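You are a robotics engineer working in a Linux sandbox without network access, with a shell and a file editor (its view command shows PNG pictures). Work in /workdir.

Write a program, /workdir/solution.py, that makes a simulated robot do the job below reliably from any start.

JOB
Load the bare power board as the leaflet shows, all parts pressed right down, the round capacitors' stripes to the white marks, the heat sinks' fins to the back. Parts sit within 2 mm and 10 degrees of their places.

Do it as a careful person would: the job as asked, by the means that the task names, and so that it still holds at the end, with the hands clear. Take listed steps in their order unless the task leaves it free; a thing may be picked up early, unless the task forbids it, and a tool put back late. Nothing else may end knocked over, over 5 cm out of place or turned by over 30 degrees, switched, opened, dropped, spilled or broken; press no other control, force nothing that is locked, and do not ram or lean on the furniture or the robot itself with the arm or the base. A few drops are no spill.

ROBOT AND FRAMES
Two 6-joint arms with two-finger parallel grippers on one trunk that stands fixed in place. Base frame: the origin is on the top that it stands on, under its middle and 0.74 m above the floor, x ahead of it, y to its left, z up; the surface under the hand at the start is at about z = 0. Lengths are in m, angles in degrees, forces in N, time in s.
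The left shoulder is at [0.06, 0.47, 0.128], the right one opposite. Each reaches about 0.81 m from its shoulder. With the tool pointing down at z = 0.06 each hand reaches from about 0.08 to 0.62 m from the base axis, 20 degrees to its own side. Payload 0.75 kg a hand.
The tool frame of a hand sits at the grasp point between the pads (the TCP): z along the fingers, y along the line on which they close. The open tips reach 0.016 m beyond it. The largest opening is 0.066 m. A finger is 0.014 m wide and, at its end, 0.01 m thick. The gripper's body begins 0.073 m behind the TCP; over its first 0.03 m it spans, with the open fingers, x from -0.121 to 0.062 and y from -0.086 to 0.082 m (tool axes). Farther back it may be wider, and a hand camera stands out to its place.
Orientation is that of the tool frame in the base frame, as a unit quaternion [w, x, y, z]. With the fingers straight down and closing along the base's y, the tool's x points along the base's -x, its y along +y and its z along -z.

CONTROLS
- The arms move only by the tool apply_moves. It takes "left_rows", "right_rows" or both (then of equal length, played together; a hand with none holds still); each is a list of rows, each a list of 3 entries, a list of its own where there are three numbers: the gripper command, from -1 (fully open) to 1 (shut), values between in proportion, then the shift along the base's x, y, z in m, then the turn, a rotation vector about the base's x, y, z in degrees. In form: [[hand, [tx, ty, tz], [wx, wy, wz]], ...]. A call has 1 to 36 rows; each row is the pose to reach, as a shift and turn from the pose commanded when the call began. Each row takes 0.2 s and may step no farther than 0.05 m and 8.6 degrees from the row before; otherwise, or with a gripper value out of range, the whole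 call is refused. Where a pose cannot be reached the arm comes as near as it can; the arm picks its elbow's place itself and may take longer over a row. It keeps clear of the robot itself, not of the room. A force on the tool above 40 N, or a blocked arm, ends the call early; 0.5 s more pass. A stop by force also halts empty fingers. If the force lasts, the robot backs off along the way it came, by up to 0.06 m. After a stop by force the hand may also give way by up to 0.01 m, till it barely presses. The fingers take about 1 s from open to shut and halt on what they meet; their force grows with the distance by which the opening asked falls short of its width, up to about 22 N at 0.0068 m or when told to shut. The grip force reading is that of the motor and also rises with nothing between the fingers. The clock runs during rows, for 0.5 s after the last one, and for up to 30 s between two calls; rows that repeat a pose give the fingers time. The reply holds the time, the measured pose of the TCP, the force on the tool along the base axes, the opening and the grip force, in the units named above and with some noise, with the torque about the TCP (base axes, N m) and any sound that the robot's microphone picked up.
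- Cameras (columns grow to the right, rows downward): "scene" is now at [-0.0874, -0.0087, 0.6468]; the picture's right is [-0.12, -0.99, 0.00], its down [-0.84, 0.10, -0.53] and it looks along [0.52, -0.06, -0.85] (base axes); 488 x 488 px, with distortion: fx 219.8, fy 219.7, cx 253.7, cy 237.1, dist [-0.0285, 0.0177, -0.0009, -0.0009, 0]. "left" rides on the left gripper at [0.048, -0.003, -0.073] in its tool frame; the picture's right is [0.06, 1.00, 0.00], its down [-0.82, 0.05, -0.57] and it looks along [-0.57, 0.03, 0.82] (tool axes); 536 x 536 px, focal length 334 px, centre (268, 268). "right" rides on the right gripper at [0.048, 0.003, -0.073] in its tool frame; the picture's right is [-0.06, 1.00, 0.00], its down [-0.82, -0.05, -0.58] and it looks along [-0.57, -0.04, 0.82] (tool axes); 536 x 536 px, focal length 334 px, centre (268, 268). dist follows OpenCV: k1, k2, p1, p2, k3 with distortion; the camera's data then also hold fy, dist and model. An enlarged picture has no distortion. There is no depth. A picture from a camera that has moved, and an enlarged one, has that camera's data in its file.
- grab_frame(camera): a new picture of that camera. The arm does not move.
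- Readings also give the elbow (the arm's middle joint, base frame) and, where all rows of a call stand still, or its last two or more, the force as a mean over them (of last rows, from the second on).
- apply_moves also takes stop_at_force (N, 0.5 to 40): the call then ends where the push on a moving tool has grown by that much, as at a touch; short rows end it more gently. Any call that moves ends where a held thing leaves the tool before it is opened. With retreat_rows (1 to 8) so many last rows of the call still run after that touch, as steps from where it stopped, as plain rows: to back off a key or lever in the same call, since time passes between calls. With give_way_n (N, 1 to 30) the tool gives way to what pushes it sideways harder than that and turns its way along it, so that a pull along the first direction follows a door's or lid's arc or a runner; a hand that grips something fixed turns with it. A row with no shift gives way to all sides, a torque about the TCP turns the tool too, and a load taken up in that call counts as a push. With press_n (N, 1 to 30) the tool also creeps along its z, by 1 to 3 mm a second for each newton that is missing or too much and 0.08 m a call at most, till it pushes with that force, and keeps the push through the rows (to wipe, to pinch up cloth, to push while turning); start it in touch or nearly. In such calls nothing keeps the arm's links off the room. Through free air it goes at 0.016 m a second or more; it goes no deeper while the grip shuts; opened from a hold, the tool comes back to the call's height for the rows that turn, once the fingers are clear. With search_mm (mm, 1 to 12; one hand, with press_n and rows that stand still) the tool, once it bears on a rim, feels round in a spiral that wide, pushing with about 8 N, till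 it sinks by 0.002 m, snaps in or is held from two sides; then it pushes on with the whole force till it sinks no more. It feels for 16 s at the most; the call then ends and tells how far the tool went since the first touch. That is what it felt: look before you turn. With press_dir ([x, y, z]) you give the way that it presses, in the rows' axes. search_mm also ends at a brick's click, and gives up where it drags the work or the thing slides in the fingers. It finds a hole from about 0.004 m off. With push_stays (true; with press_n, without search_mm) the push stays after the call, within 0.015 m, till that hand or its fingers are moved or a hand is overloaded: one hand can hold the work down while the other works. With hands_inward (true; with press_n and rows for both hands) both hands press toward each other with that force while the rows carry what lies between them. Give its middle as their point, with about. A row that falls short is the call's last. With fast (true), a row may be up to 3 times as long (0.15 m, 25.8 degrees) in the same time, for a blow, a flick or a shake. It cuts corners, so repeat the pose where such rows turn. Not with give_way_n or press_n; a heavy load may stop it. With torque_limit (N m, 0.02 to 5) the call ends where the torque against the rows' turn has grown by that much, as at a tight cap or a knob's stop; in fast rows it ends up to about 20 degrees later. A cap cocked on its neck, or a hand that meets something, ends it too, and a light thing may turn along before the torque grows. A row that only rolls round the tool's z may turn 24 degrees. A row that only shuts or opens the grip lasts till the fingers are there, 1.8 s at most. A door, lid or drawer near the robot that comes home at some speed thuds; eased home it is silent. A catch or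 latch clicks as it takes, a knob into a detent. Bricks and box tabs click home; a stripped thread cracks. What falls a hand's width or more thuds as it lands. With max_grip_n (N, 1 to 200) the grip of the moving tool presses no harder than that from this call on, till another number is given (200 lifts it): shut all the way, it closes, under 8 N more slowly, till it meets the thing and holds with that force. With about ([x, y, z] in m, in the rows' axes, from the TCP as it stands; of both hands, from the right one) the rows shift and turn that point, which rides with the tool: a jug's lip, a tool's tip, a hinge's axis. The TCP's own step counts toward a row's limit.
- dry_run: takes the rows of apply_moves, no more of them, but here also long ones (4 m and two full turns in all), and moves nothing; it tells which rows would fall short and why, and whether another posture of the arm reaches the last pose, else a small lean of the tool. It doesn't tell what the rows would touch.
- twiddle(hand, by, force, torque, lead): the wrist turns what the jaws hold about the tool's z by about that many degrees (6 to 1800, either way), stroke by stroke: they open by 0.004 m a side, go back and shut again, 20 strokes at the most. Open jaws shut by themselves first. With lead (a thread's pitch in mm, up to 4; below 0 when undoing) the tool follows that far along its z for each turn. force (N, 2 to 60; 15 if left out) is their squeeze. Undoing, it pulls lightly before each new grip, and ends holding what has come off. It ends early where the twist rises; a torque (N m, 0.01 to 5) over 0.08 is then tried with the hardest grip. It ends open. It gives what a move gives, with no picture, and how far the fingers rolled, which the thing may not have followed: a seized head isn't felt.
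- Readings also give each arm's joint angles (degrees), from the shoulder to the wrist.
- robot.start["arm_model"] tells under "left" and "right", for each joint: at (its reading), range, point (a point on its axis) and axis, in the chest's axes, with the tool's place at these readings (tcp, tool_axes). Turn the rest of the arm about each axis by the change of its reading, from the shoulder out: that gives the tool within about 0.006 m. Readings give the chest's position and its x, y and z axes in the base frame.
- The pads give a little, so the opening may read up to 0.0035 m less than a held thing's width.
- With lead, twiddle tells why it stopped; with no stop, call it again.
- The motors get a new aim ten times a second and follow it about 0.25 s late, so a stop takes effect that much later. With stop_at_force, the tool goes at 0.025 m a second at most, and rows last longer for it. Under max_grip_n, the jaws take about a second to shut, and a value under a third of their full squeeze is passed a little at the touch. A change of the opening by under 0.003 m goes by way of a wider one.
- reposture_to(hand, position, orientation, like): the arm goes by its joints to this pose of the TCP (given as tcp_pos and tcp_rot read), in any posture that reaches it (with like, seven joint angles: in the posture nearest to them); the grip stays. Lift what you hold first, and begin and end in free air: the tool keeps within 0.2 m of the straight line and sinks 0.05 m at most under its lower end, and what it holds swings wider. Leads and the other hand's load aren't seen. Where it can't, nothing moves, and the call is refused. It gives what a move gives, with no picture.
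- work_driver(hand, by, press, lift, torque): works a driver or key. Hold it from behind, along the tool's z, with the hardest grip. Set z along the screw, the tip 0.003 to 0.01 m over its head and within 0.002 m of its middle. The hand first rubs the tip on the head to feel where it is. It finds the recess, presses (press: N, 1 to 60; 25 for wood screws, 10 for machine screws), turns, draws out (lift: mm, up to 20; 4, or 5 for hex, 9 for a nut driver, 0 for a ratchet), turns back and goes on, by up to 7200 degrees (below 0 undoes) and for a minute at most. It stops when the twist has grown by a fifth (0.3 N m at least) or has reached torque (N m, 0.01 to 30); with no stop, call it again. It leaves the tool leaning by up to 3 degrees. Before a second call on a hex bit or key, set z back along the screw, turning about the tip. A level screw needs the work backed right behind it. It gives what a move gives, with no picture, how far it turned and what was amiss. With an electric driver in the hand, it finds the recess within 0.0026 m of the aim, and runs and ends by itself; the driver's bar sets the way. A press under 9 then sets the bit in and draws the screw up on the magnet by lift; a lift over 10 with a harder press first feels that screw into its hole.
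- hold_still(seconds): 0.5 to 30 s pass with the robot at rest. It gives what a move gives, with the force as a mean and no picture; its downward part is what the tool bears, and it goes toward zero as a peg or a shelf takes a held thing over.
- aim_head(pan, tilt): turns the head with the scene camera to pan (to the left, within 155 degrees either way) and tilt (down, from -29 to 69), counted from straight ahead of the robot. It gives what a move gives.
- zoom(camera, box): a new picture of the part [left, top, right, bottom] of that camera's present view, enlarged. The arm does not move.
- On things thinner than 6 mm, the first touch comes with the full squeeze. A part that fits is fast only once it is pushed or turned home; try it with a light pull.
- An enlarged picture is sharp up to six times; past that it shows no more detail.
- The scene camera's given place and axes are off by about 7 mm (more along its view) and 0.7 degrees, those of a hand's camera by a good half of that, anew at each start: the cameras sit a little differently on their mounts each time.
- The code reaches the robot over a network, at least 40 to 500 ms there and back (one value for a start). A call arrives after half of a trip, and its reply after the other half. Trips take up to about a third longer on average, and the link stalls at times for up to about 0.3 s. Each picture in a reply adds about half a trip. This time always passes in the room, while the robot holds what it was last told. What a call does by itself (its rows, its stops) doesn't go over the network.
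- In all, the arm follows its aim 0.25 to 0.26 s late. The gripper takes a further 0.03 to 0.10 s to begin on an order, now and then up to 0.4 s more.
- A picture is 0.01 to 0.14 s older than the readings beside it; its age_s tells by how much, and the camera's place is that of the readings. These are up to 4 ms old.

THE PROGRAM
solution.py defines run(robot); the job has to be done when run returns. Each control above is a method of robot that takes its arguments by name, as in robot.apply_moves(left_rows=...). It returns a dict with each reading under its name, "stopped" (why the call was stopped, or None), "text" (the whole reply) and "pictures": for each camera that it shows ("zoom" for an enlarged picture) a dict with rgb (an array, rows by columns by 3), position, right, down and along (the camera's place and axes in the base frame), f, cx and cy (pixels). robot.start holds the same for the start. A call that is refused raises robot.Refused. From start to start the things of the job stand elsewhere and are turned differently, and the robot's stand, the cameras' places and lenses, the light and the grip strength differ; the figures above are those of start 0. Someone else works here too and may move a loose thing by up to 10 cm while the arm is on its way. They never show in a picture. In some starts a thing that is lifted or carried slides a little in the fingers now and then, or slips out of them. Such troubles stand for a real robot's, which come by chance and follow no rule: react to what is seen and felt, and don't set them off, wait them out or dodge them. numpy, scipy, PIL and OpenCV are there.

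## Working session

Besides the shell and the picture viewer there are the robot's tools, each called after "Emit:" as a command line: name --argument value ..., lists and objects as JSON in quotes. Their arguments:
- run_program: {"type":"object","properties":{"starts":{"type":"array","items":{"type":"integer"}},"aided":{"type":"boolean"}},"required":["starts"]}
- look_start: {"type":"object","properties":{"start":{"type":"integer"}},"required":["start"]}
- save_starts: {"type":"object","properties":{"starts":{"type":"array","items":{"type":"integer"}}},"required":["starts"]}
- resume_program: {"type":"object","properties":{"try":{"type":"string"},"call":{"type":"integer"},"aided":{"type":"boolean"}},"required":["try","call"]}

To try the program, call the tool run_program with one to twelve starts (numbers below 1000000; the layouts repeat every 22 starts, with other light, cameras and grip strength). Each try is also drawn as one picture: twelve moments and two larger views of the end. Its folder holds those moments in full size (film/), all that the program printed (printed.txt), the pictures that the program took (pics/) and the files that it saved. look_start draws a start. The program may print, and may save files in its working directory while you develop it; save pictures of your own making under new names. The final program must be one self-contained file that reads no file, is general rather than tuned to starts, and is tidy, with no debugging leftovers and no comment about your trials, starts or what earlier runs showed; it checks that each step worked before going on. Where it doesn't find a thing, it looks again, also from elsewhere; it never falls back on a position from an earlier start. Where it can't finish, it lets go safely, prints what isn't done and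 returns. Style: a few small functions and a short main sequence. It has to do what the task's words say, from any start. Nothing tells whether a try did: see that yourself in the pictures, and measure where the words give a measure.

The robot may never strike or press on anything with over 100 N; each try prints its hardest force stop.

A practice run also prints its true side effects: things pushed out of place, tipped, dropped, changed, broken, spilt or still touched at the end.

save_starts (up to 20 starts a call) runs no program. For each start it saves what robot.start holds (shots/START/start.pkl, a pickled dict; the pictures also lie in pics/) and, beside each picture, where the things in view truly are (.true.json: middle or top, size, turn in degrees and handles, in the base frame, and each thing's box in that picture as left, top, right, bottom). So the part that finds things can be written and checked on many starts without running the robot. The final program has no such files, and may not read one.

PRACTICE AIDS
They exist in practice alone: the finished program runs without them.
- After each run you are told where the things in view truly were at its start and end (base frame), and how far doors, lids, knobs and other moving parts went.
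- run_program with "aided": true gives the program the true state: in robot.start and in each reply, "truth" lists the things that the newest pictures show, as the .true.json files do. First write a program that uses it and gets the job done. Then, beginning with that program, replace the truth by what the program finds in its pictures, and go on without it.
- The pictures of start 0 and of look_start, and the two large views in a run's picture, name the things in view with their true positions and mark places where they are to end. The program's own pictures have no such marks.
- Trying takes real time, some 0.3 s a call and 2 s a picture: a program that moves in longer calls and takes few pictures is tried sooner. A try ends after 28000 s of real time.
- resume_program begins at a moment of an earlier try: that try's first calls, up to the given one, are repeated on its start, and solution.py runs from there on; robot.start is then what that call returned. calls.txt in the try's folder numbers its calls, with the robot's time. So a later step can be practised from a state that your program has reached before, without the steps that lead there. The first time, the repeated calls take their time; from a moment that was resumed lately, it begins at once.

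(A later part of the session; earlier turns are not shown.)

```bash
cd /workdir; cat src/00*.py src/10*.py src/30_arm.py src/35_rig.py
```

```text
"""Loads the bare power board as its leaflet shows.

The hand cameras are first calibrated on the board's print. Every part is then found by fitting
its shape to pictures, picked up, passed between the hands until it is held the right way up,
guided into its holes by sight, pressed home and checked. Lengths are in mm, angles in radians,
poses are 4x4 matrices. A part's frame has its origin in the middle of its seat, z up.
"""
from collections import namedtuple
from contextlib import suppress
from functools import cached_property, lru_cache
from itertools import permutations, product

import cv2
import numpy as np
from scipy.optimize import least_squares
from scipy.spatial import ConvexHull, HalfspaceIntersection
from scipy.spatial.distance import cdist
from scipy.spatial.transform import Rotation

cv2.setNumThreads(1)
X, Y, Z = np.eye(3)
DEG = np.pi / 180
norm = np.linalg.norm


class Trouble(Exception):
    """A step did not work."""


class DeadEnd(Trouble):
    """There is no way on from here."""


class Lost(Trouble):
    """A part is not where it was thought to be."""

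    def __init__(self, part, how):
        super().__init__(f"the {part.name} {how}")
        self.part = part


# ---------------------------------------------------------------- geometry

def pose(rotation=np.eye(3), place=(0, 0, 0)):
    rotation, place = np.asarray(rotation, float), np.asarray(place, float)
    T = np.zeros(np.broadcast_shapes(rotation.shape[:-2], place.shape[:-1]) + (4, 4))
    T[..., :3, :3], T[..., :3, 3], T[..., 3, 3] = rotation, place, 1
    return T


def shift(vector):
    return pose(place=vector)


def spin(axis, angle):
    """Rotation matrices about a coordinate axis (0, 1, 2)."""
    angle = np.asarray(angle, float)
    R = np.zeros(angle.shape + (3, 3))
    i, j = (axis + 1) % 3, (axis + 2) % 3
    R[..., axis, axis] = 1
    R[..., i, i] = R[..., j, j] = np.cos(angle)
    R[..., j, i] = np.sin(angle)
    R[..., i, j] = -np.sin(angle)
    return R


def turn(rotvec, about=(0, 0, 0)):
    R = cv2.Rodrigues(np.array(rotvec, float))[0]
    return pose(R, about - R @ about)


def nudge(x):
    return shift(x[3:]) @ turn(x[:3])


def rotvec(T):
    return Rotation.from_matrix(T[..., :3, :3]).as_rotvec()


def inv(T):
    R = np.swapaxes(T[..., :3, :3], -1, -2)
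    return pose(R, -(R @ T[..., :3, 3:])[..., 0])


def apply(T, points):
    points = np.asarray(points, float)
    if points.ndim == 1:
        return T[..., :3, :3] @ points + T[..., :3, 3]
    return points @ np.swapaxes(T[..., :3, :3], -1, -2) + T[..., None, :3, 3]


def unit(v):
    return v / (norm(v, axis=-1, keepdims=True) + 1e-12)


def cross(a, b):
    return a[..., [1, 2, 0]] * b[..., [2, 0, 1]] - a[..., [2, 0, 1]] * b[..., [1, 2, 0]]


def facing(z):
    """A rotation whose z axis is the given direction."""
    x = unit(cross(X if abs(z[0]) < 0.8 else Y, z))
    return np.stack([x, cross(z, x), z], 1)


def directions(n):
    """Evenly spread unit vectors."""
    z = 1 - (2 * np.arange(n) + 1) / n
    angle = np.arange(n) * np.pi * (3 - 5 ** 0.5)
    return np.c_[np.sqrt(1 - z * z) * np.cos(angle), np.sqrt(1 - z * z) * np.sin(angle), z]


class Solid:
    """The convex hull of some points."""

    def __init__(self, corners, planes=None):
        if planes is None:
            hull = ConvexHull(corners)
            corners, planes = hull.points[hull.vertices], np.unique(hull.equations.round(5), axis=0)
        self.corners, self.planes = corners, planes

    def at(self, T):
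        return Solid(apply(T, self.corners), self.planes @ inv(T))

    def distance(self, points):
        """A lower bound of each point's distance, negative inside."""
        return (self.planes[:, :3] @ points.T + self.planes[:, 3:]).max(0)


def box(x, y, z):
    return Solid(np.array(list(product(x, y, z)), float))


def clearance(points, solids, enough=20.0):
    """The distance of each point from the nearest solid, as far as it is less than enough."""
    flat = np.ascontiguousarray(points.reshape(-1, 3).T, np.float32)
    result = np.full(flat.shape[1], enough, np.float32)
    least, most = flat.min(1, initial=1e9), flat.max(1, initial=-1e9)
    for solid in solids:
        low, high = solid.corners.min(0) - enough, solid.corners.max(0) + enough
        if (low < most).all() and (high > least).all():
            near = np.flatnonzero(((flat > np.float32(low)[:, None]) & (flat < np.float32(high)[:, None])).all(0))
            result[near] = np.minimum(result[near], solid.distance(flat[:, near].T))
    return result.reshape(points.shape[:-1])


def blocked(points, eye, solids, slack=0.0):
    """Which points are hidden from the eye by the solids."""
    planes = np.concatenate([s.planes for s in solids]).astype(np.float32)
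    first = np.cumsum([0] + [len(s.planes) for s in solids[:-1]])
    here = planes[:, :3] @ points.T.astype(np.float32) + (planes[:, 3:] + slack)
    rate = (planes[:, :3] @ eye + planes[:, 3] + slack).astype(np.float32)[:, None] - here
    t = -here / np.where(rate == 0, 1e-9, rate)
    enter = np.maximum.reduceat(np.where(rate < 0, t, 0), first).clip(0)
    leave = np.minimum.reduceat(np.where(rate >= 0, t, 1), first).clip(None, 1)
    return (enter < leave).any(0)
# ---------------------------------------------------------------- the parts' shapes

Piece = namedtuple("Piece", "corners colour mark", defaults=[False])
PIN = 5.0


def block(x, y, z, colour, bevel=0.0, mark=False):
    """A box with bevelled edges; each extent is a (low, high) pair or a width about zero."""
    low, high = np.array([e if np.ndim(e) else (-e / 2, e / 2) for e in (x, y, z)], float).T
    signs = np.array(list(product((-1, 1), repeat=3)))
    corners = [(low + high) / 2 + signs * ((high - low) / 2 - bevel * (1 - axis)) for axis in (X, Y, Z)]
    return Piece(np.concatenate(corners), colour, mark)


def lathe(profile, colour, axis=2, at=(0, 0, 0), arc=np.pi, sides=32, mark=False):
    """A round body from (radius, height) pairs; with an arc, only the sector about +x."""
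    angles = np.linspace(-arc, arc, max(3, round(sides * arc / np.pi)) + 1)
    points = np.array([(r * np.cos(a), r * np.sin(a), h) for r, h in profile for a in angles])
    return Piece(np.roll(points, axis + 1, axis=1) + at, colour, mark)


def cut(piece, axis, level):
    """The piece flattened where it comes closer to zero than the level."""
    corners = piece.corners.copy()
    corners[:, axis] = np.sign(level) * np.maximum(np.sign(level) * corners[:, axis], abs(level))
    return piece._replace(corners=corners)


def pins(x, y=0.0, radius=0.6):
    profile = [(0.15, -PIN), (radius, 1.5 - PIN), (radius, 0)]
    spots = product((-x, x), {-y, y})
    return [lathe(profile, "pin", at=(a, b, 0), sides=8) for a, b in spots]


def header(length, colour):
    return [block(length, 10, (0, 3.5), colour, 0.6),
            block(length, 10, (3.5, 13), colour, 0.3),
            block(length - 2.8, 7.2, (12, 13.05), "hollow", mark=True)]


def can(radius, height, colour, stripe):
    r, h = radius, height
    return [lathe([(r - 0.6, 0), (r, 0.6), (r, 2), (r - 0.5, 2.6)], colour),
            lathe([(r - 0.5, 2.6), (r, 3.6), (r, h - 1), (r - 1, h)], colour),
            lathe([(r * 0.6, 4), (r + 0.1, 4), (r + 0.1, h - 1), (r - 0.95, h + 0.1), (r * 0.6, h + 0.1)],
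                  "white", arc=stripe * DEG, mark=True),
            lathe([(r * 0.62, h - 1), (r * 0.62, h + 0.15)], "metal", mark=True)]


def transformer(base, core, tape, coil, colour):
    winding = block(*coil, colour, 2.0)
    (length, thickness, height), foot = core, base[2][1]
    return [block(*base, "black", 0.7), block(length - 0.2, thickness, (foot, height - 0.1), "black", 1.0),
            block(length, tape, (foot + 1, height), colour, 0.3, mark=True),
            cut(winding, 1, thickness / 2), cut(winding, 1, -thickness / 2)]


def line_choke():
    profile = [(1.2, 5), (4.1, 7.8), (4.1, 19), (2.6, 21.5)]
    coils = [cut(lathe(profile, "copper", at=(x, side * 4.4, 0), sides=16), 1, side * 3.7)
             for x in (-5.1, 5.1) for side in (-1, 1)]
    return [block(26, 18, (0, 4), "black", 0.7), block(26, 7.4, (4, 25), "black", 1.0), *coils]


def ring_choke():
    middle = (0, 0, 15)
    return [block(22.4, 14, (0, 3), "black", 0.7),
            lathe([(9, -5.5), (11, -3.8), (12, -1.3), (12, 1.3), (11, 3.8), (9, 5.5)], "copper", 1, middle),
            lathe([(4.5, -5.6), (4.5, 5.6)], "hollow", 1, middle, sides=8)]


def heat_sink():
    fins = [block((x - 0.65, x + 0.65), (1.5, 10.5), (0, 30), "metal") for x in np.linspace(-22.35, 22.35, 8)]
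    return [block(46, 3, (0, 30), "metal"), *fins, block(10, (-6, -1.5), (0.3, 16), "black", 0.5),
            lathe([(2.3, -6.6), (2.3, -6)], "metal", 1, (0, 0, 12), sides=16, mark=True)]


def fuse():
    caps = [lathe([(3.15, side * 9.5), (3.15, side * 15)], "metal", 0, sides=16) for side in (-1, 1)]
    return [lathe([(3, -9.5), (3, 9.5)], "ceramic", 0, sides=16), *caps]


def cover():
    return [block(39, 15, (0, 13), "green", 0.6), block(34.4, 10, (-0.05, 1), "hollow", mark=True)]


def wrap(points):
    """A solid of at most 26 faces around the points."""
    normals = unit(np.array([n for n in product((-1, 0, 1), repeat=3) if any(n)], float))
    planes = np.c_[normals, -(points @ normals.T).max(0)]
    return Solid(HalfspaceIntersection(planes, points.mean(0)).intersections, planes)


class Shape:
    """Convex pieces, with samples of their edges and faces for fitting to pictures."""

    def __init__(self, pieces):
        self.pieces = pieces
        self.solids = [Solid(p.corners) for p in pieces]
        self.corners = np.concatenate([p.corners for p in pieces])
        body = np.concatenate([p.corners for p in pieces if p.colour != "pin" and not p.mark])
        self.middle = (body.min(0) + body.max(0)) / 2
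        self.half = np.ptp(body, axis=0) / 2
        self.radius = norm(self.corners - self.middle, axis=1).max()
        self.colours = sorted({p.colour for p in pieces})
        self.hull = wrap(self.corners)

    def edges_of(self, k):
        """Rows of point, tangent, both faces' normals, weight as an outline, weight as a crease."""
        piece, rows = self.pieces[k], []
        hull = ConvexHull(piece.corners)
        for face, others in enumerate(hull.neighbors):
            for corner, other in enumerate(others):
                n1, n2 = hull.equations[[face, other], :3]
                if other > face and n1 @ n2 < 0.9995:
                    a, b = piece.corners[np.delete(hull.simplices[face], corner)]
                    count = int(norm(b - a) / 0.9) + 1
                    step = norm(b - a) / count * (1.5 if piece.colour == "pin" else 1)
                    crease = 0 if n1 @ n2 > 0.8 or piece.colour == "pin" else 0.2 if n1 @ n2 > 0.5 else 0.45
                    crease = 1 if piece.mark and n1 @ n2 < 0.3 else crease
                    rows += [[*(a + (b - a) * (i + 0.5) / count), *unit(b - a), *n1, *n2, step, step * crease]
                             for i in range(count)]
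        rows = np.array(rows)
        for j, other in enumerate(self.pieces):
            if j != k:
                depth = -self.solids[j].distance(rows[:, :3])
                rows[depth > 0.04, 12:] = 0
                rows[depth > -0.2, 12:] *= 0.3 if other.colour == piece.colour else 1
        return rows[rows[:, 12] > 0]

    def faces_of(self, k):
        """Rows of point, normal times area, colour number."""
        piece, rng = self.pieces[k], np.random.default_rng(0)
        hull = ConvexHull(piece.corners)
        corners = piece.corners[hull.simplices]
        area = norm(cross(corners[:, 1] - corners[:, 0], corners[:, 2] - corners[:, 0]), axis=1) / 2
        count = int(area.sum() / 4) + 1
        face = np.searchsorted(np.cumsum(area), (np.arange(count) + 0.5) / count * area.sum())
        points = np.einsum("ni,nij->nj", rng.dirichlet([1, 1, 1], count), corners[face])
        rows = np.c_[points, hull.equations[face, :3] * area.sum() / count,
                     np.full(count, self.colours.index(piece.colour))]
        buried = [solid.distance(points) < 0.01 for j, solid in enumerate(self.solids) if j != k]
        return rows[~np.any(buried, axis=0)]

    @cached_property
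    def edges(self):
        return np.concatenate([self.edges_of(k) for k in range(len(self.pieces))])

    @cached_property
    def faces(self):
        return np.concatenate([self.faces_of(k) for k in range(len(self.pieces))])

    def edges_from(self, eye):
        """Points, tangents and weights of the edges that show from an eye in the shape's frame."""
        rows = self.edges
        sight = eye - rows[:, :3]
        front1, front2 = (rows[:, 6:9] * sight).sum(1) > 0, (rows[:, 9:12] * sight).sum(1) > 0
        weight = np.where(front1 != front2, rows[:, 12], rows[:, 13] * front1)
        rows, weight = rows[weight > 0], weight[weight > 0]
        shown = ~blocked(rows[:, :3], eye, self.solids, 0.12)
        rows, weight = rows[shown], weight[shown]
        weight = weight * norm(cross(rows[:, 3:6], unit(eye - rows[:, :3])), axis=1)
        flat = (unit(rows[:, :3] - eye) @ facing(unit(self.middle - eye)))[:, :2] * norm(self.middle - eye)
        cells = np.unique(np.floor(flat / 1.3) @ (1, 1000), return_inverse=True)[1]
        return rows[:, :3], rows[:, 3:6], weight / np.maximum(1, np.bincount(cells, weight)[cells] / 1.7)

    @staticmethod
    def signal(view, lines, normals):
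        return view.contrast(lines, normals[:, None])

    def faces_from(self, eye):
        """Points, apparent areas and colour numbers of the faces that show from an eye."""
        area = (self.faces[:, 3:6] * unit(eye - self.faces[:, :3])).sum(1)
        rows, area = self.faces[area > 0], area[area > 0]
        shown = ~blocked(rows[:, :3], eye, self.solids, 0.03)
        return rows[shown, :3], area[shown], rows[shown, 6].astype(int)


SHAPES = {name: Shape(pieces) for name, pieces in {
    "fuse": fuse(),
    "fuse cover": cover(),
    "output header": header(28, "white") + pins(10),
    "mains header": header(16, "orange") + pins(4),
    "bridge rectifier": [block(22, 6, (0, 19), "black", 0.9)] + pins(7.55),
    "relay": [block(20, 16, (0, 17), "teal", 0.9)] + pins(6.25),
    "mains capacitor": [block(26, 11, (0, 19), "yellow", 1.0)] + pins(11.25),
    "ring choke": ring_choke() + pins(6.25),
    "line choke": line_choke() + pins(7.5),
    "output capacitor": can(8, 25, "blue", 33) + pins(3.75, radius=0.5),
    "standby transformer": transformer((21.6, 20, (0, 3.2)), (24, 8.8, 20), 5.2, (16, 17.6, (4, 16.6)), "red")
    + pins(7.5, 7),
    "main transformer": transformer((36, 34, (0, 3.5)), (40, 15, 30), 9.2, (27, 30, (4, 25.5)), "yellow")
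    + pins(12.5, 13),
    "heat sink": heat_sink() + pins(19, radius=0.9),
    "reservoir capacitor": can(12.5, 35, "brown", 27) + pins(5),
}.items()}
CANS = ("output capacitor", "reservoir capacitor")


def round_axis(shape):
    """The axis about which a part's body is round, if there is one."""
< truncated lines 358-473 >
        self.errors, self.offsets = errors, errors[:6]
        self.mount = self.given_mount @ nudge(errors[6:12])
        self.foot = self.shoulder @ nudge(errors[12:])

    def nominal(self, q):
        return self.shoulder @ chain(q)[2]

    def nominal_angles(self, T):
        return angles_for(inv(self.shoulder) @ T)

    def tool(self, q=None):
        """Where the tool truly is at these joint readings."""
        return self.foot @ chain((self.q if q is None else q) + self.offsets)[2]

    def solve(self, T):
        return angles_for(inv(self.foot) @ T) - self.offsets

    def miss(self, T):
        """How far the finger tips are from where this pose has them."""
        return apply(self.tool(), TIP) - apply(T, TIP)

    @property
    def carried(self):
        """The load as it lies in the room."""
        return Part(self.load.name, self.tool() @ self.load.pose)

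    @property
    def gap(self):
        return round(self.width if self.load else self.opening)

    def points(self, q):
        """Points on the outside of the arm and its load."""
        upper, fore, tool = (self.foot @ T for T in chain(q + self.offsets))
        load = [apply(tool @ self.load.pose, self.load.shape.hull.corners)] if self.load else []
        return np.concatenate([apply(upper, LIMB_POINTS[0]), apply(fore, LIMB_POINTS[1]),
                               apply(tool, hand_points(self.gap)), *load], -2)

    def solids(self, q=None, with_load=True):
        upper, fore, tool = (self.foot @ T for T in chain((self.q if q is None else q) + self.offsets))
        load = [self.load.shape.hull.at(tool @ self.load.pose)] if self.load and with_load else []
        return [LIMBS[0].at(upper), LIMBS[1].at(fore), *[s.at(tool) for s in hand_solids(self.gap)], *load]

    def room(self, q, solids, enough):
        """How far the arm and its load keep from the solids, and the hand from its own upper arm."""
        upper, _, tool = chain(q + self.offsets)
        own = clearance(apply(inv(upper) @ tool, PALM_POINTS), LIMBS[:1], enough) + 12
        return np.minimum(clearance(self.points(q), solids, enough).min(-1), own.min(-1))

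    def aims_along(self, path, push=np.zeros(3)):
        """Joint aims that lead the joints along a path, against weight and friction."""
        senses, sense, lead = [], np.zeros(6), give(path, push)
        for step in np.diff(path, axis=0, prepend=[self.q]):
            sense = np.where(abs(step) > 0.03 * DEG, np.sign(step), sense)
            senses.append(sense)
        return path + lead + senses * (FRICTION + LOAD_FRICTION * abs(lead))

    def guess_aim(self):
        """For when the robot has set the commanded pose itself."""
        self.aim, self.aim_known = self.nominal(self.q + give(self.q, -self.force)), False
# ---------------------------------------------------------------- moving and looking

def octagon(middle, radius, height):
    corners = spin(2, (np.arange(8) + 0.5) * np.pi / 4)[:, :, 0] * radius / np.cos(np.pi / 8)
    return Solid(np.r_[corners, corners + height * Z] + (*middle[:2], 0))


FIXTURES = [box((-2000, 2000), (-2000, 2000), (-500, 0)), octagon((0, 0), 60, 70),
            box((-120, 30), (-30, 30), (0, 900)),
            *[octagon(foot, *size) for foot in SHOULDERS.values() for size in ((102, 20), (60, 165))]]
KEEP_OUT = [Solid(lathe([(120, 0), (120, 80), (85, 100)], "", at=(*foot[:2], 0), sides=16).corners)
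            for foot in SHOULDERS.values()]
DOWNWARD, NEVER = spin(1, np.pi), 1e6


def spaced(arm, waypoints):
    """Joint angles along waypoints in equal steps of about one row each."""
    corners = np.array([arm.q, *waypoints])
    fine = np.concatenate([np.linspace(a, b, 25) for a, b in zip(corners, corners[1:])])
    T = arm.nominal(fine)
    steps = np.maximum(norm(np.diff(T[:, :3, 3], axis=0), axis=1) / 40, norm(rotvec(T[1:] @ inv(T[:-1])), axis=1) / (7 * DEG))
    return fine, np.r_[0, np.cumsum(np.maximum(steps, abs(np.diff(fine, axis=0)).max(1) / (12 * DEG)))]


def eased(count):
    """Shares of a way at each row, starting and ending gently."""
    speeds = np.minimum(1, np.minimum(np.arange(1, count + 1), np.arange(count, 0, -1)) / 2.5)
    return np.cumsum(speeds) / speeds.sum()


class Rig:
    """The robot's two arms and cameras."""

    def __init__(self, robot):
        self.robot = robot
        self.arms = [Arm(name, robot.start) for name in SHOULDERS]

    def other(self, arm):
        return self.arms[arm is self.arms[0]]

    def read(self, reply):
        for arm in self.arms:
            arm.read(reply)

    def relax(self, arm):
        """Commands the pose that the arm has: that ends any push and makes the commanded pose known."""
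        T = arm.nominal(arm.q + give(arm.q))
        with suppress(self.robot.Refused):
            self.read(self.robot.reposture_to(
                hand=arm.name, position=(T[:3, 3] / 1000).tolist(), like=list(arm.readings),
                orientation=np.roll(Rotation.from_matrix(T[:3, :3]).as_quat(), 1).tolist()))
            arm.aim, arm.aim_known = T, True

    def send(self, poses, **options):
        """One call that plays commanded poses; tells why it was stopped, if it was."""
        rows = {f"{arm.name}_rows": [[1 - 2 * arm.opening / WIDEST, ((T[:3, 3] - arm.aim[:3, 3]) / 1000).tolist(),
                                      (rotvec(T @ inv(arm.aim)) / DEG).tolist()] for T in Ts]
                for arm, Ts in poses.items()}
        try:
            reply = self.robot.apply_moves(**rows, **options)
        except self.robot.Refused as refusal:
            raise Trouble(f"a move was refused ({refusal})") from None
        self.read(reply)
        note("reply", reply)
        for arm, Ts in poses.items():
            arm.aim = Ts[-1]
        for arm in self.arms if reply["stopped"] else poses if options else []:
            arm.guess_aim()
            self.relax(arm)
        for arm in self.arms:
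            if arm.load and arm.width < 0.5:
                part, arm.load = arm.carried, None
                raise Lost(part, "has slipped out of the fingers")
        return reply["stopped"]

    def play(self, poses):
        """Plays commanded poses, with more rows put in where a step is too long."""
        tracks = np.stack([[arm.aim, *Ts] for arm, Ts in poses.items()], 1)
        rows = []
        for a, b in zip(tracks, tracks[1:]):
            spins, shifts = rotvec(b @ inv(a)), (b - a)[:, :3, 3]
            count = int(max(norm(spins, axis=1).max() / (8.5 * DEG), norm(shifts, axis=1).max() / 49)) + 1
            rows += [pose(Rotation.from_rotvec(spins * t).as_matrix() @ a[:, :3, :3], a[:, :3, 3] + shifts * t)
                     for t in np.arange(1, count + 1) / count]
        for chunk in np.array_split(np.array(rows), (len(rows) + 35) // 36):
            stopped = self.send(dict(zip(poses, np.swapaxes(chunk, 0, 1))))
            if stopped:
                raise Trouble(f"a move was stopped ({stopped})")

    def follow(self, routes):
        """Leads arms through their joint waypoints together."""
        for arm in routes:
            if not arm.aim_known:
                self.relax(arm)
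        ways = {arm: spaced(arm, waypoints) for arm, waypoints in routes.items()}
        shares, poses = eased(int(max(length[-1] for _, length in ways.values()) + 2.5)), {}
        for arm, (fine, length) in ways.items():
            path = np.stack([np.interp(shares * length[-1], length, column) for column in fine.T], 1)
            poses[arm] = arm.nominal(arm.aims_along(path))
        self.play(poses)
        for arm, waypoints in routes.items():
            miss = arm.miss(arm.tool(waypoints[-1]))
            if norm(miss) > 7:
                note("missed", arm.name, miss, arm.q / DEG, waypoints[-1] / DEG)
                self.relax(arm)
            if norm(miss) > 25:
                raise Trouble(f"the {arm.name} arm did not arrive")

    def step(self, arm, T, push=np.zeros(3)):
        """A short straight move of the tool; joints that are nearly there are left alone."""
        here = arm.tool()
        spin_by, shift_by = rotvec(T @ inv(here)), (T - here)[:3, 3]
        count = int(max(norm(shift_by) / 12, norm(spin_by) / (4 * DEG))) + 1
        path = arm.solve(np.array([shift(shift_by * t) @ turn(spin_by * t, here[:3, 3]) @ here for t in eased(count)]))
        if leeway(path).min() < min(leeway(arm.q), 0) - 8 * DEG:
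            raise DeadEnd(f"a step is out of the {arm.name} arm's reach")
        path = np.where(abs(path - arm.q).max(0) > 0.05 * DEG, path, arm.q)
        self.play({arm: arm.nominal(arm.aims_along(path, push))})

    def settle(self, arm, T, within, tries):
        """Steps until the finger tips are within a distance (one, or one for each axis) of their place."""
        for _ in range(tries):
            if norm(arm.miss(T) / within) < 1:
                break
            self.step(arm, T)

    def press(self, arm, force, **options):
        """Pushes straight down for a moment."""
        self.send({arm: [arm.aim] * (2 if options else 9)}, press_n=force, press_dir=[0, 0, -1], **options)

    def grip(self, arm, opening):
        """Sets the opening, with the arm aimed where it is so that it does not creep on."""
        arm.opening = float(np.clip(opening, 0, WIDEST))
        self.play({arm: [arm.nominal(arm.q + give(arm.q))]})

    def look(self, arm, at=None, span=70.0):
        """A picture of the arm's camera; about a point, it is enlarged to show a span of mm."""
        if at is None:
            picture = self.robot.grab_frame(camera=arm.name)["pictures"][arm.name]
            given = camera_pose(picture)
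        else:
            size, local = arm.pixels, apply(inv(arm.tool() @ arm.mount), at)
            half = np.clip(arm.focal * span / local[2], size / 6, size - 2) / 2
            centre = np.clip(arm.focal * local[:2] / local[2] + size / 2, half, size - half)
            picture = self.robot.zoom(camera=arm.name, box=np.r_[centre - half, centre + half].tolist())
            picture = picture["pictures"]["zoom"]
            given = camera_pose(picture)
        arm.q = arm.nominal_angles(given @ inv(arm.given_mount))
        screens = [s.at(arm.tool()) for s in fingers(round(arm.width))] + self.other(arm).solids(with_load=False)
        return View(picture["rgb"], picture["f"], (picture["cx"] - 0.5, picture["cy"] - 0.5),
                    arm.tool() @ arm.mount, screens)


def free_along(arm, waypoints, solids, margin):
    """Whether the way keeps its margin, or as much of it as its two ends have."""
    fine, length = spaced(arm, waypoints)
    at = np.linspace(0, length[-1], int(length[-1] * 2.5) + 3)
    path = np.stack([np.interp(at, length, column) for column in fine.T], 1)
    room = arm.room(path, solids, margin + 1)
    needed = np.minimum(margin, np.minimum(room[0] + 4 * at, room[-1] + 4 * at[::-1]) - 1)
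    return (room >= needed).all()


def route(arm, goal, solids, margin=18):
    """Joint waypoints to a goal, by way of raised or drawn-in poses if the direct way is not free."""
    def detours(q):
        T = arm.tool(q)
        back = -T[:3, 2]
        moves = [60 * Z, 50 * back, 130 * Z, 60 * back + 80 * Z, 200 * Z]
        options = [arm.solve(shift(move) @ T) for move in moves]
        options += [q + np.array([0, -a, b, 0, 0, 0]) * DEG for a, b in ((12, 0), (25, 5), (40, 30))]
        return [[]] + [[v] for v in options if leeway(v) > -5 * DEG and abs(v - q).max() < 60 * DEG]

    middle = [[], [np.r_[(arm.q[0] + goal[0]) / 2, -25 * DEG, 90 * DEG, (arm.q[3:] + goal[3:]) / 2]]]
    ways = [a + m + b + [goal] for m in middle for a in detours(arm.q) for b in detours(goal)]
    ways.sort(key=lambda way: norm(np.diff([arm.q, *way], axis=0) * (3, 3, 2, 1, 1, 1), axis=1).sum())
    for way in ways:
        if free_along(arm, way, solids, margin):
            return way
    return None


def effort(arm, q):
    """About how many seconds the way to these joint angles takes."""
    return norm((q - arm.q) * (2.2, 2.2, 1.5, 1.3, 1.3, 1.3), axis=-1)


def strain(q):
    """The cost of a posture near the joints' limits or with the forearm rolled far."""
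    room = leeway(q)
    return np.where(room > 0, 2 * np.exp(-abs(room) / (5 * DEG)) + 0.3 * q[..., 3] ** 2 + 0.05 * q[..., 5] ** 2, NEVER)


def viewpoints(arm, target, distances, sights, solids, margin=15):
    """Free joint angles from which the camera sees a target above its fingers, and their lines of sight."""
    cameras = np.array([pose(facing(sight), target - distance * sight) for distance in distances for sight in sights])
    rolls = pose(spin(2, np.arange(12) * np.pi / 6) @ spin(0, -8 * DEG))
    cameras = (cameras[:, None] @ rolls).reshape(-1, 4, 4)
    q = arm.solve(cameras @ inv(arm.mount))
    good = np.flatnonzero(leeway(q) > 0)
    good = good[arm.room(q[good], solids, margin + 1) > margin]
    return q[good], unit(target - cameras[good, :3, 3])


def downward_sights(steepest, count=200):
    return np.array([-Z] + [s for s in directions(count) if -s[2] > np.cos(steepest * DEG)])


def travel(rig, goals, solids):
    """Brings arms to joint angles by free ways: together if they stay apart, else one after the other."""
    ways = {arm: route(arm, q, solids + rig.other(arm).solids()) for arm, q in goals.items()}
    if None not in ways.values() and (len(ways) == 1 or stay_apart(ways)):
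        return rig.follow(ways)
    for arm in sorted(goals, key=lambda arm: ways[arm] is None):
        way = route(arm, goals[arm], solids + rig.other(arm).solids())
        if way is None:
            raise DeadEnd(f"no free way for the {arm.name} arm")
        rig.follow({arm: way})


def stay_apart(ways):
    paths = []
    for arm, waypoints in ways.items():
        fine, length = spaced(arm, waypoints)
        paths.append(fine[np.searchsorted(length, np.linspace(0, length[-1], 20)).clip(0, len(fine) - 1)])
    first, second = ways
    return all(clearance(first.points(a), second.solids(b)).min() > 15 for a, b in zip(*paths))


def resting(arm):
    side = np.sign(arm.shoulder[1, 3])
    return arm.solve(pose(spin(2, -side * 20 * DEG) @ DOWNWARD, (290, side * 420, 210)))


def park(rig, arm, solids):
    if effort(arm, resting(arm)) > 0.3:
        travel(rig, {arm: resting(arm)}, solids)


def bring(rig, arm, q, solids):
    """Brings an arm to joint angles; the other one withdraws if it is near the way there."""
    other, goals = rig.other(arm), {arm: q}
    if clearance(arm.points(np.linspace(arm.q, q, 6)), other.solids(), 60).min() < 50:
        goals[other] = resting(other)
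    travel(rig, goals, solids)


def visit(rig, arm, target, distances, sights, solids):
    """Brings a camera to the handiest of the given viewpoints."""
    options, _ = viewpoints(arm, target, distances, sights, solids)
    if not len(options):
        raise DeadEnd("no viewpoint is in reach")
    arm.opening = WIDEST
    bring(rig, arm, options[(effort(arm, options) + strain(options)).argmin()], solids)
```

```bash
cd /workdir; tail -8 src/10_shapes.py; sed -n 1,112p src/30_arm.py; cat src/25_board.py src/42_bench.py src/40_calibrate.py
```

```text
    "reservoir capacitor": can(12.5, 35, "brown", 27) + pins(5),
}.items()}
CANS = ("output capacitor", "reservoir capacitor")


def round_axis(shape):
    """The axis about which a part's body is round, if there is one."""
    return {SHAPES["fuse"]: 0, **{SHAPES[name]: 2 for name in CANS}}.get(shape)
# ---------------------------------------------------------------- one arm

SHOULDERS = {"left": (60, 470, 128.35), "right": (60, -470, 128.35)}
UPPER_ARM, FOREARM, HAND = np.array([59.55, 0, 300]), 300.0, 200.0
LOWEST = np.array([-165, -95, 10, -165, 14, -165]) * DEG
HIGHEST = np.array([165, 66, 170, 165, 121, 165]) * DEG
GIVE = np.array([0.14, 0.13, 0.13, 1.0, 0.9, 1.0]) * DEG / 1000
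SAG = np.array([1, 1, 1, 0.7, 0.3, 1])
FRICTION = np.array([0.17, 0.23, 0.2, 0.12, 0.2, 0.1]) * DEG
LOAD_FRICTION = np.array([0, 0.5, 0.5, 0.1, 0.1, 0.1])
TIP, PAD, WIDEST = np.array([3.4, 0, 16]), np.array([3.4, 0, 12.5]), 66.0


def chain(q):
    """The poses of upper arm, forearm and tool, from the shoulder."""
    waist = spin(2, q[..., 0])
    upper = waist @ spin(1, q[..., 1])
    fore = waist @ spin(1, q[..., 1] + q[..., 2] - np.pi / 2)
    tool = fore @ spin(0, q[..., 3]) @ spin(1, q[..., 4]) @ spin(0, q[..., 5]) @ spin(1, np.pi / 2)
    elbow = upper @ UPPER_ARM
    return pose(upper), pose(fore, elbow), pose(tool, elbow + FOREARM * fore[..., 0] + HAND * tool[..., 2])


def angles_for(T):
    """Joint angles for tool poses given from the shoulder."""
    wrist, upper = T[..., :3, 3] - HAND * T[..., :3, 2], norm(UPPER_ARM)
    reach, crook = norm(wrist, axis=-1), np.arctan2(UPPER_ARM[0], UPPER_ARM[2])
    waist = np.arctan2(wrist[..., 1], wrist[..., 0])
    raised = np.arccos(np.clip((upper ** 2 + reach ** 2 - FOREARM ** 2) / (2 * upper * reach), -1, 1))
    shoulder = np.arccos(wrist[..., 2] / reach) - raised - crook
    elbow = np.arccos(np.clip((reach ** 2 - upper ** 2 - FOREARM ** 2) / (2 * upper * FOREARM), -1, 1)) + crook
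    fore = spin(2, waist) @ spin(1, shoulder + elbow - np.pi / 2)
    N = np.swapaxes(fore, -1, -2) @ T[..., :3, :3] @ spin(1, -np.pi / 2)
    return np.stack([waist, shoulder, elbow, np.arctan2(N[..., 1, 0], -N[..., 2, 0]),
                     np.arccos(np.clip(N[..., 0, 0], -1, 1)), np.arctan2(N[..., 0, 1], N[..., 0, 2])], -1)


def leeway(q):
    """How far joint angles are from their limits; the elbow keeps clear of the stretched arm."""
    return np.minimum(q - LOWEST - [0, 0, 22 * DEG, 0, 0, 0], HIGHEST - q).min(-1)


def give(q, push=np.zeros(3)):
    """How far the joints' aims must lead them to bear the arm's weight and a push of the tool (N)."""
    def energy(angles):
        _, fore, tool = chain(angles)
        weights = 8.3 * fore[..., 2, 3] + 4.2 * apply(fore, FOREARM * X)[..., 2] + 9.3 * apply(tool, (-15, 0, -118))[..., 2]
        return SAG * weights + apply(tool, TIP) @ push

    return GIVE * (energy(q[..., None, :] + 1e-5 * np.eye(6)) - energy(q[..., None, :])) / 1e-5


def finger_ring(side, width, depth):
    """The corners of a finger's cross-section at a distance from its tip."""
    inner, outer = width / 2 + 0.1 * depth, width / 2 + 1.7 + 0.48 * min(depth, 70)
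    back, front = -5.4 - 0.356 * min(depth, 70), 5.4 + 0.287 * min(depth, 70)
    return TIP + [(x, side * y, -depth) for x, y in ((back, inner), (front, inner), (front, outer), (back, outer))]


@lru_cache(maxsize=None)
def fingers(width):
    return [Solid(np.concatenate([finger_ring(side, width, d) for d in (0, 70, 89)])) for side in (-1, 1)]


PALM = [box((-22, 22), (-86, 86), (-103, -73)), box((-40, 40), (-40, 40), (-225, -100)),
        box((20, 72), (-18, 18), (-110, -64)), box((-122, -20), (-32, 32), (-158, -86))]
PALM_POINTS = np.concatenate([
    list(product(*[np.linspace(a, b, int((b - a) / 55) + 2) for a, b in zip(s.corners.min(0), s.corners.max(0))]))
    for s in PALM])
LIMBS = [box((-40, 75), (-45, 45), (0, 330)), box((-35, 300), (-35, 35), (-35, 35))]
LIMB_POINTS = [np.array(list(product((-40, 75), (-45, 45), np.linspace(130, 330, 5)))),
               np.array(list(product(np.linspace(-35, 300, 8), (-35, 35), (-35, 35))))]


@lru_cache(maxsize=None)
def hand_points(width):
    """Points on the outside of a hand with this opening, closest together at the finger tips."""
    rings = np.array([finger_ring(1, width, d) for d in (0, 3, 6, 10, 14, 19, 25, 33, 43, 56, 72)])
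    finger = np.concatenate([rings.reshape(-1, 3), (rings[::2, 0] + rings[::2, 1]) / 2, (rings[:, 2] + rings[:, 3]) / 2])
    return np.concatenate([finger * (1, -1, 1), finger, PALM_POINTS])


def hand_solids(width):
    return fingers(width) + PALM


def camera_pose(picture):
    axes = Rotation.from_matrix(np.stack([picture[k] for k in ("right", "down", "along")], 1))
    return pose(axes.as_matrix(), 1000 * picture["position"])


class Arm:
    """What is known of an arm: its readings, its commanded pose, its errors and what it holds."""

    def __init__(self, name, start):
        self.name, self.shoulder = name, shift(SHOULDERS[name])
        self.read(start)
        picture = start["pictures"][name]
        self.focal, self.pixels = picture["f"], len(picture["rgb"])
        self.given_mount = inv(self.nominal(self.q)) @ camera_pose(picture)
        self.set_errors(np.zeros(18))
        self.guess_aim()
        self.opening, self.load = WIDEST, None

    def read(self, reply):
        self.readings = reply[f"{self.name}_joint angles"]
        angles = np.delete(self.readings, 2) * DEG
        T = self.nominal(angles * (-1, 1, 1, -1, 1, -1) if self.name == "left" else angles)
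        T[:3, 3] = 1000 * np.array(reply[f"{self.name}_tcp_pos"])
        self.q = self.nominal_angles(T)
        self.width = 1000 * reply[f"{self.name}_gripper_width"]
        self.force = np.array(reply[f"{self.name}_contact_force"])
# ---------------------------------------------------------------- the board

BOARD_TOP = 37.5
Slot = namedtuple("Slot", "name x y z", defaults=[0.0])
SLOTS = [Slot("fuse", -57, -69, 6.1), Slot("fuse cover", -57, -69),
         Slot("output header", 98, -69), Slot("mains header", -106, -69),
         Slot("bridge rectifier", -100, 64), Slot("relay", 2, -30),
         Slot("mains capacitor", -48, -30), Slot("mains capacitor", -2, -69),
         Slot("ring choke", 52, -30), Slot("line choke", -98, -30),
         Slot("output capacitor", 60, 17), Slot("output capacitor", 100, 17), Slot("output capacitor", 100, -30),
         Slot("standby transformer", 45, -69), Slot("main transformer", 6, 17),
         Slot("heat sink", -37, 64), Slot("heat sink", 38, 64),
         Slot("reservoir capacitor", -100, 17), Slot("reservoir capacitor", -52, 17)]
RAILS = [box(x, (-95, 95), (-38, 5)) for x in ((-140, -122), (118, 136))]
HOLDER = [box((-146, 143), (-99, 99), (-38, -26)), box((-124, 120), (-90, 90), (-38, 0)), *RAILS]
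CLIPS = [box(x, (-73.5, -64.5), (0, 8.4)) for x in ((-73.5, -66.5), (-47.5, -40.5))]


class Print:
    """The white outlines on the board, in the board's frame: x to its right, y to its back."""
    middle = np.zeros(3)

    def __init__(self):
        rows = []
        for slot in SLOTS[2:]:
            shape = SHAPES[slot.name]
            centre, (a, b) = np.r_[shape.middle[:2] + slot[1:3], 0], shape.half[:2] + 0.7
            if slot.name in CANS:
                angles = np.arange(85 * DEG, 275 * DEG, 2 / a)
                rows += [np.r_[centre + a * R[:, 0], R[:, 1]] for R in spin(2, angles)]
            else:
                for along, across, length, offset in ((X, Y, a, b), (Y, X, b, a)):
                    rows += [np.r_[centre + t * along + side * offset * across, along]
                             for side in (-1, 1) for t in np.linspace(2 - length, length - 2, int(length))]
        self.points, self.tangents = np.hsplit(np.array(rows), 2)

    def edges_from(self, eye):
        return self.points, self.tangents, np.full(len(self.points), 2.0)

    @staticmethod
    def signal(view, lines, normals):
        """How much paler each pixel is than both its sides."""
        side = normals[:, None] * max(2.0, view.focal / (view.eye[2] - BOARD_TOP) * 0.9)
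        flanks = np.maximum(sample(view.paleness, lines + side), sample(view.paleness, lines - side))
        return np.maximum(sample(view.paleness, lines) - flanks, 0)


PRINT = Print()


def fit_print(T, view, reaches, stiffness):
    T = refine(PRINT, T, [view], reaches, stiffness)
    _, weights, merit = edge_merit(PRINT, T, view, 0.8)
    return Fit(weights @ (merit - 0.3), weights @ merit / (weights.sum() + 1), T)


def search_print(view, centre, span, headings):
    """The board's pose, sought within a span about a centre and at the given headings."""
    frame = shift((*centre[:2], BOARD_TOP))
    flat = cv2.morphologyEx(view.flattened(view.paleness, frame, 0.5, 2 * span + 300), cv2.MORPH_TOPHAT, np.ones((7, 7)))
    hsv = view.flattened(view.hsv, frame, 2, span // 2 + 75)
    lines = cv2.resize(support(flat / 3), hsv.shape[:2], interpolation=cv2.INTER_AREA)
    lines *= cv2.blur(likeness(hsv, "board"), (7, 7)) + 0.1
    lines = cv2.GaussianBlur(lines, (0, 0), 1) - cv2.GaussianBlur(lines, (0, 0), 4)
    peaks = []
    for heading, scale in product(headings, (0.93, 1, 1.07)):
        template = np.zeros((150, 150), np.float32)
        column, row, _ = (PRINT.points @ spin(2, heading).T * scale / 2 + 75).round().astype(int).clip(0, 149).T
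        np.add.at(template, (row, column), 1)
        _, score, _, place = cv2.minMaxLoc(cv2.matchTemplate(lines, template, cv2.TM_CCORR))
        middle = np.r_[centre[:2] + 2 * np.array(place) - span, BOARD_TOP]
        peaks.append((score, pose(spin(2, heading), view.eye + (middle - view.eye) / scale)))
    fits = [fit_print(T, view, (8, 8, 6, 5, 4, 3, 2, 1.5, 1, 1), trust(36, 20))
            for _, T in sorted(peaks, key=lambda peak: -peak[0])[:4]]
    return max(fits, key=score_of)
# ---------------------------------------------------------------- where everything is

PLAIN = 30.0
MAT_TOP, FOAM_TOP = 7.0, 15.0
MAT = box((-160, 160), (-450, 450), (-9, MAT_TOP))
FOAMS = [box((-125, 125), (y - 120, y + 120), (0, FOAM_TOP)) for y in (-300, 300)]
LEAFLET = Solid(np.array([(x, y, z) for y in (-212, 212) for x, z in ((176, 0), (312, 268), (330, 0))], float))
LOW_THINGS = box((60, 900), (-900, 900), (0, 50))


class Part:
    """A part with its pose (in the room, or in the tool's frame while it is held) and the evidence for it."""

    def __init__(self, name, T, score=99.0):
        self.name, self.shape, self.pose, self.score = name, SHAPES[name], T, score

    @property
    def middle(self):
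        return apply(self.pose, self.shape.middle)

    @property
    def solid(self):
        return self.shape.hull.at(self.pose)


def hovering(part, solids):
    """How far a part seems to float over the solids; pins that stick in the foam do not count."""
    gaps = clearance(apply(part.pose, part.shape.corners), solids)
    stuck = part.pose[2, 2] > 0.99 and gaps.min() < -2.5
    return gaps[part.shape.corners[:, 2] >= (0 if stuck else -PIN)].min()


class Bench:
    """The board, the furniture round it, the loose parts that are known and the slots that are filled."""

    def __init__(self, board):
        self.board, self.loose, self.filled = board, [], []
        self.mistakes, self.astray = [], {}
        self.furnish(board[:2, 3], 16)

    def furnish(self, middle, leaflet_shift):
        self.mat = shift((*middle, 0))
        self.foams = [foam.at(self.mat) for foam in FOAMS]
        self.leaflet = LEAFLET.at(self.mat @ shift(leaflet_shift * Y))

    def forget(self, part):
        """Strikes a part from the record; one that had been seen plainly is to be sought near there."""
        self.loose = [other for other in self.loose if other is not part]
        self.mistakes.append(part.middle)
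        if part.score > PLAIN:
            self.astray[part.name] = part.middle

    def seat(self, slot):
        return self.board @ shift(slot[1:])

    @property
    def holder(self):
        return [s.at(self.board) for s in HOLDER]

    @property
    def furniture(self):
        return FIXTURES + self.foams + [MAT.at(self.mat), self.leaflet] + self.holder

    @property
    def seated(self):
        return [Part(slot.name, self.seat(slot)) for slot in self.filled]

    def solids(self, *without):
        parts = [part for part in self.loose if part not in without] + self.seated
        return self.furniture + [s.at(self.board) for s in CLIPS] + [part.solid for part in parts]

    @property
    def no_go(self):
        """What the arms keep clear of on their ways, unknown low things included."""
        return self.solids() + KEEP_OUT + [LOW_THINGS]
# ---------------------------------------------------------------- calibrating on the board's print

ERROR_SPREAD = np.r_[np.array([0.7, 0.7, 0.7, 3, 3, 3, 0.4, 0.4, 0.4]) * DEG, 4, 4, 4,
                     np.array([0.3, 0.3, 0.05]) * DEG, 5, 5, 4]
Sighting = namedtuple("Sighting", "arm q points rays")


def board_pose(x, y, heading):
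    return pose(spin(2, heading), (x, y, BOARD_TOP))


def heading_of(T):
    return np.arctan2(T[1, 0], T[0, 0])


def sighting(arm, view, fit):
    points, _, merit = edge_merit(PRINT, fit.pose, view, 0.8)
    points = points[merit > 0.5]
    points = points[::len(points) // 16 + 1]
    return Sighting(arm, arm.q, points, unit(apply(inv(view.camera) @ fit.pose, points)))


def fit_errors(arms, sightings, board):
    """Sets the arms' errors to agree with the sightings; gives the board's pose and each one's misfit."""
    def misfits(x):
        for arm, errors in zip(arms, x[3:].reshape(2, -1)):
            arm.set_errors(errors * ERROR_SPREAD)
        T = board_pose(x[0], x[1], x[2] / 100)
        return [(unit(apply(inv(s.arm.tool(s.q) @ s.arm.mount) @ T, s.points)) - s.rays) / 0.003 for s in sightings]

    start = np.r_[board[:2, 3], 100 * heading_of(board), *[arm.errors / ERROR_SPREAD for arm in arms]]
    x = least_squares(lambda x: np.r_[np.concatenate(misfits(x)).ravel(), x[3:]], start, method="lm").x
    return board_pose(x[0], x[1], x[2] / 100), [norm(m, axis=1).mean() for m in misfits(x)]


def varied(candidates, taken, count, start):
    """Joint angles that differ most from each other, in a short order."""
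    weights, chosen = np.array([2, 2, 2, 1.3, 1.6, 0.6]), []
    for _ in range(count):
        chosen.append(candidates[cdist(candidates * weights, (taken + chosen) * weights).min(1).argmax()])
    tours = np.array([[start, *order] for order in permutations(chosen)])
    return list(tours[norm(np.diff(tours, axis=1), axis=2).sum(1).argmin(), 1:])


def find_board(rig, solids):
    """The board's rough pose, from overhead views of one hand or else the other."""
    for arm, y in zip(rig.arms * 2, (60, -60, 220, -220)):
        park(rig, rig.other(arm), solids)
        visit(rig, arm, np.array([340, y, 0]), (340, 300), downward_sights(20), solids)
        fit = search_print(rig.look(arm), np.array([340, y]), 220, np.arange(90) * 4 * DEG)
        if fit.score > 150 and fit.share > 0.5:
            return board_pose(*fit.pose[:2, 3], heading_of(fit.pose))
    raise Trouble("the board was not found")


def calibrate(rig):
    """Learns both arms' errors from varied views of the board; gives the board's pose."""
    solids = FIXTURES + KEEP_OUT + [LOW_THINGS.at(shift(25 * Z)), *[LEAFLET.at(shift((290, y, 40))) for y in (-230, 230)]]
    board, sightings = find_board(rig, solids), []
    for arm in rig.arms:
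        other = rig.other(arm)
        park(rig, other, solids)
        around = solids + other.solids()
        spots = [apply(board, (x, 0, 0)) for x in (-50, 50)]
        options = np.concatenate([viewpoints(arm, spot, (170, 240), downward_sights(42), around, 25)[0] for spot in spots])
        options = options[(abs(options[:, 3]) < 75 * DEG) & (abs(options[:, 5]) < 110 * DEG)]
        for q in varied(options, [options.mean(0)], 7, arm.q):
            travel(rig, {arm: q}, solids)
            view = rig.look(arm)
            fit = search_print(view, board[:2, 3], 44, heading_of(board) + np.arange(-9, 10, 3) * DEG)
            if fit.score > 150 and fit.share > 0.55:
                sightings.append(sighting(arm, view, fit))
                board, misfits = fit_errors(rig.arms, sightings, board)
    note("calibrated", np.array(misfits), board, *[a.errors / ERROR_SPREAD for a in rig.arms])
    if min(sum(s.arm is arm for s in sightings) for arm in rig.arms) < 5 or max(misfits) > 2.5:
        raise Trouble("the views of the board disagree")
    return board
```

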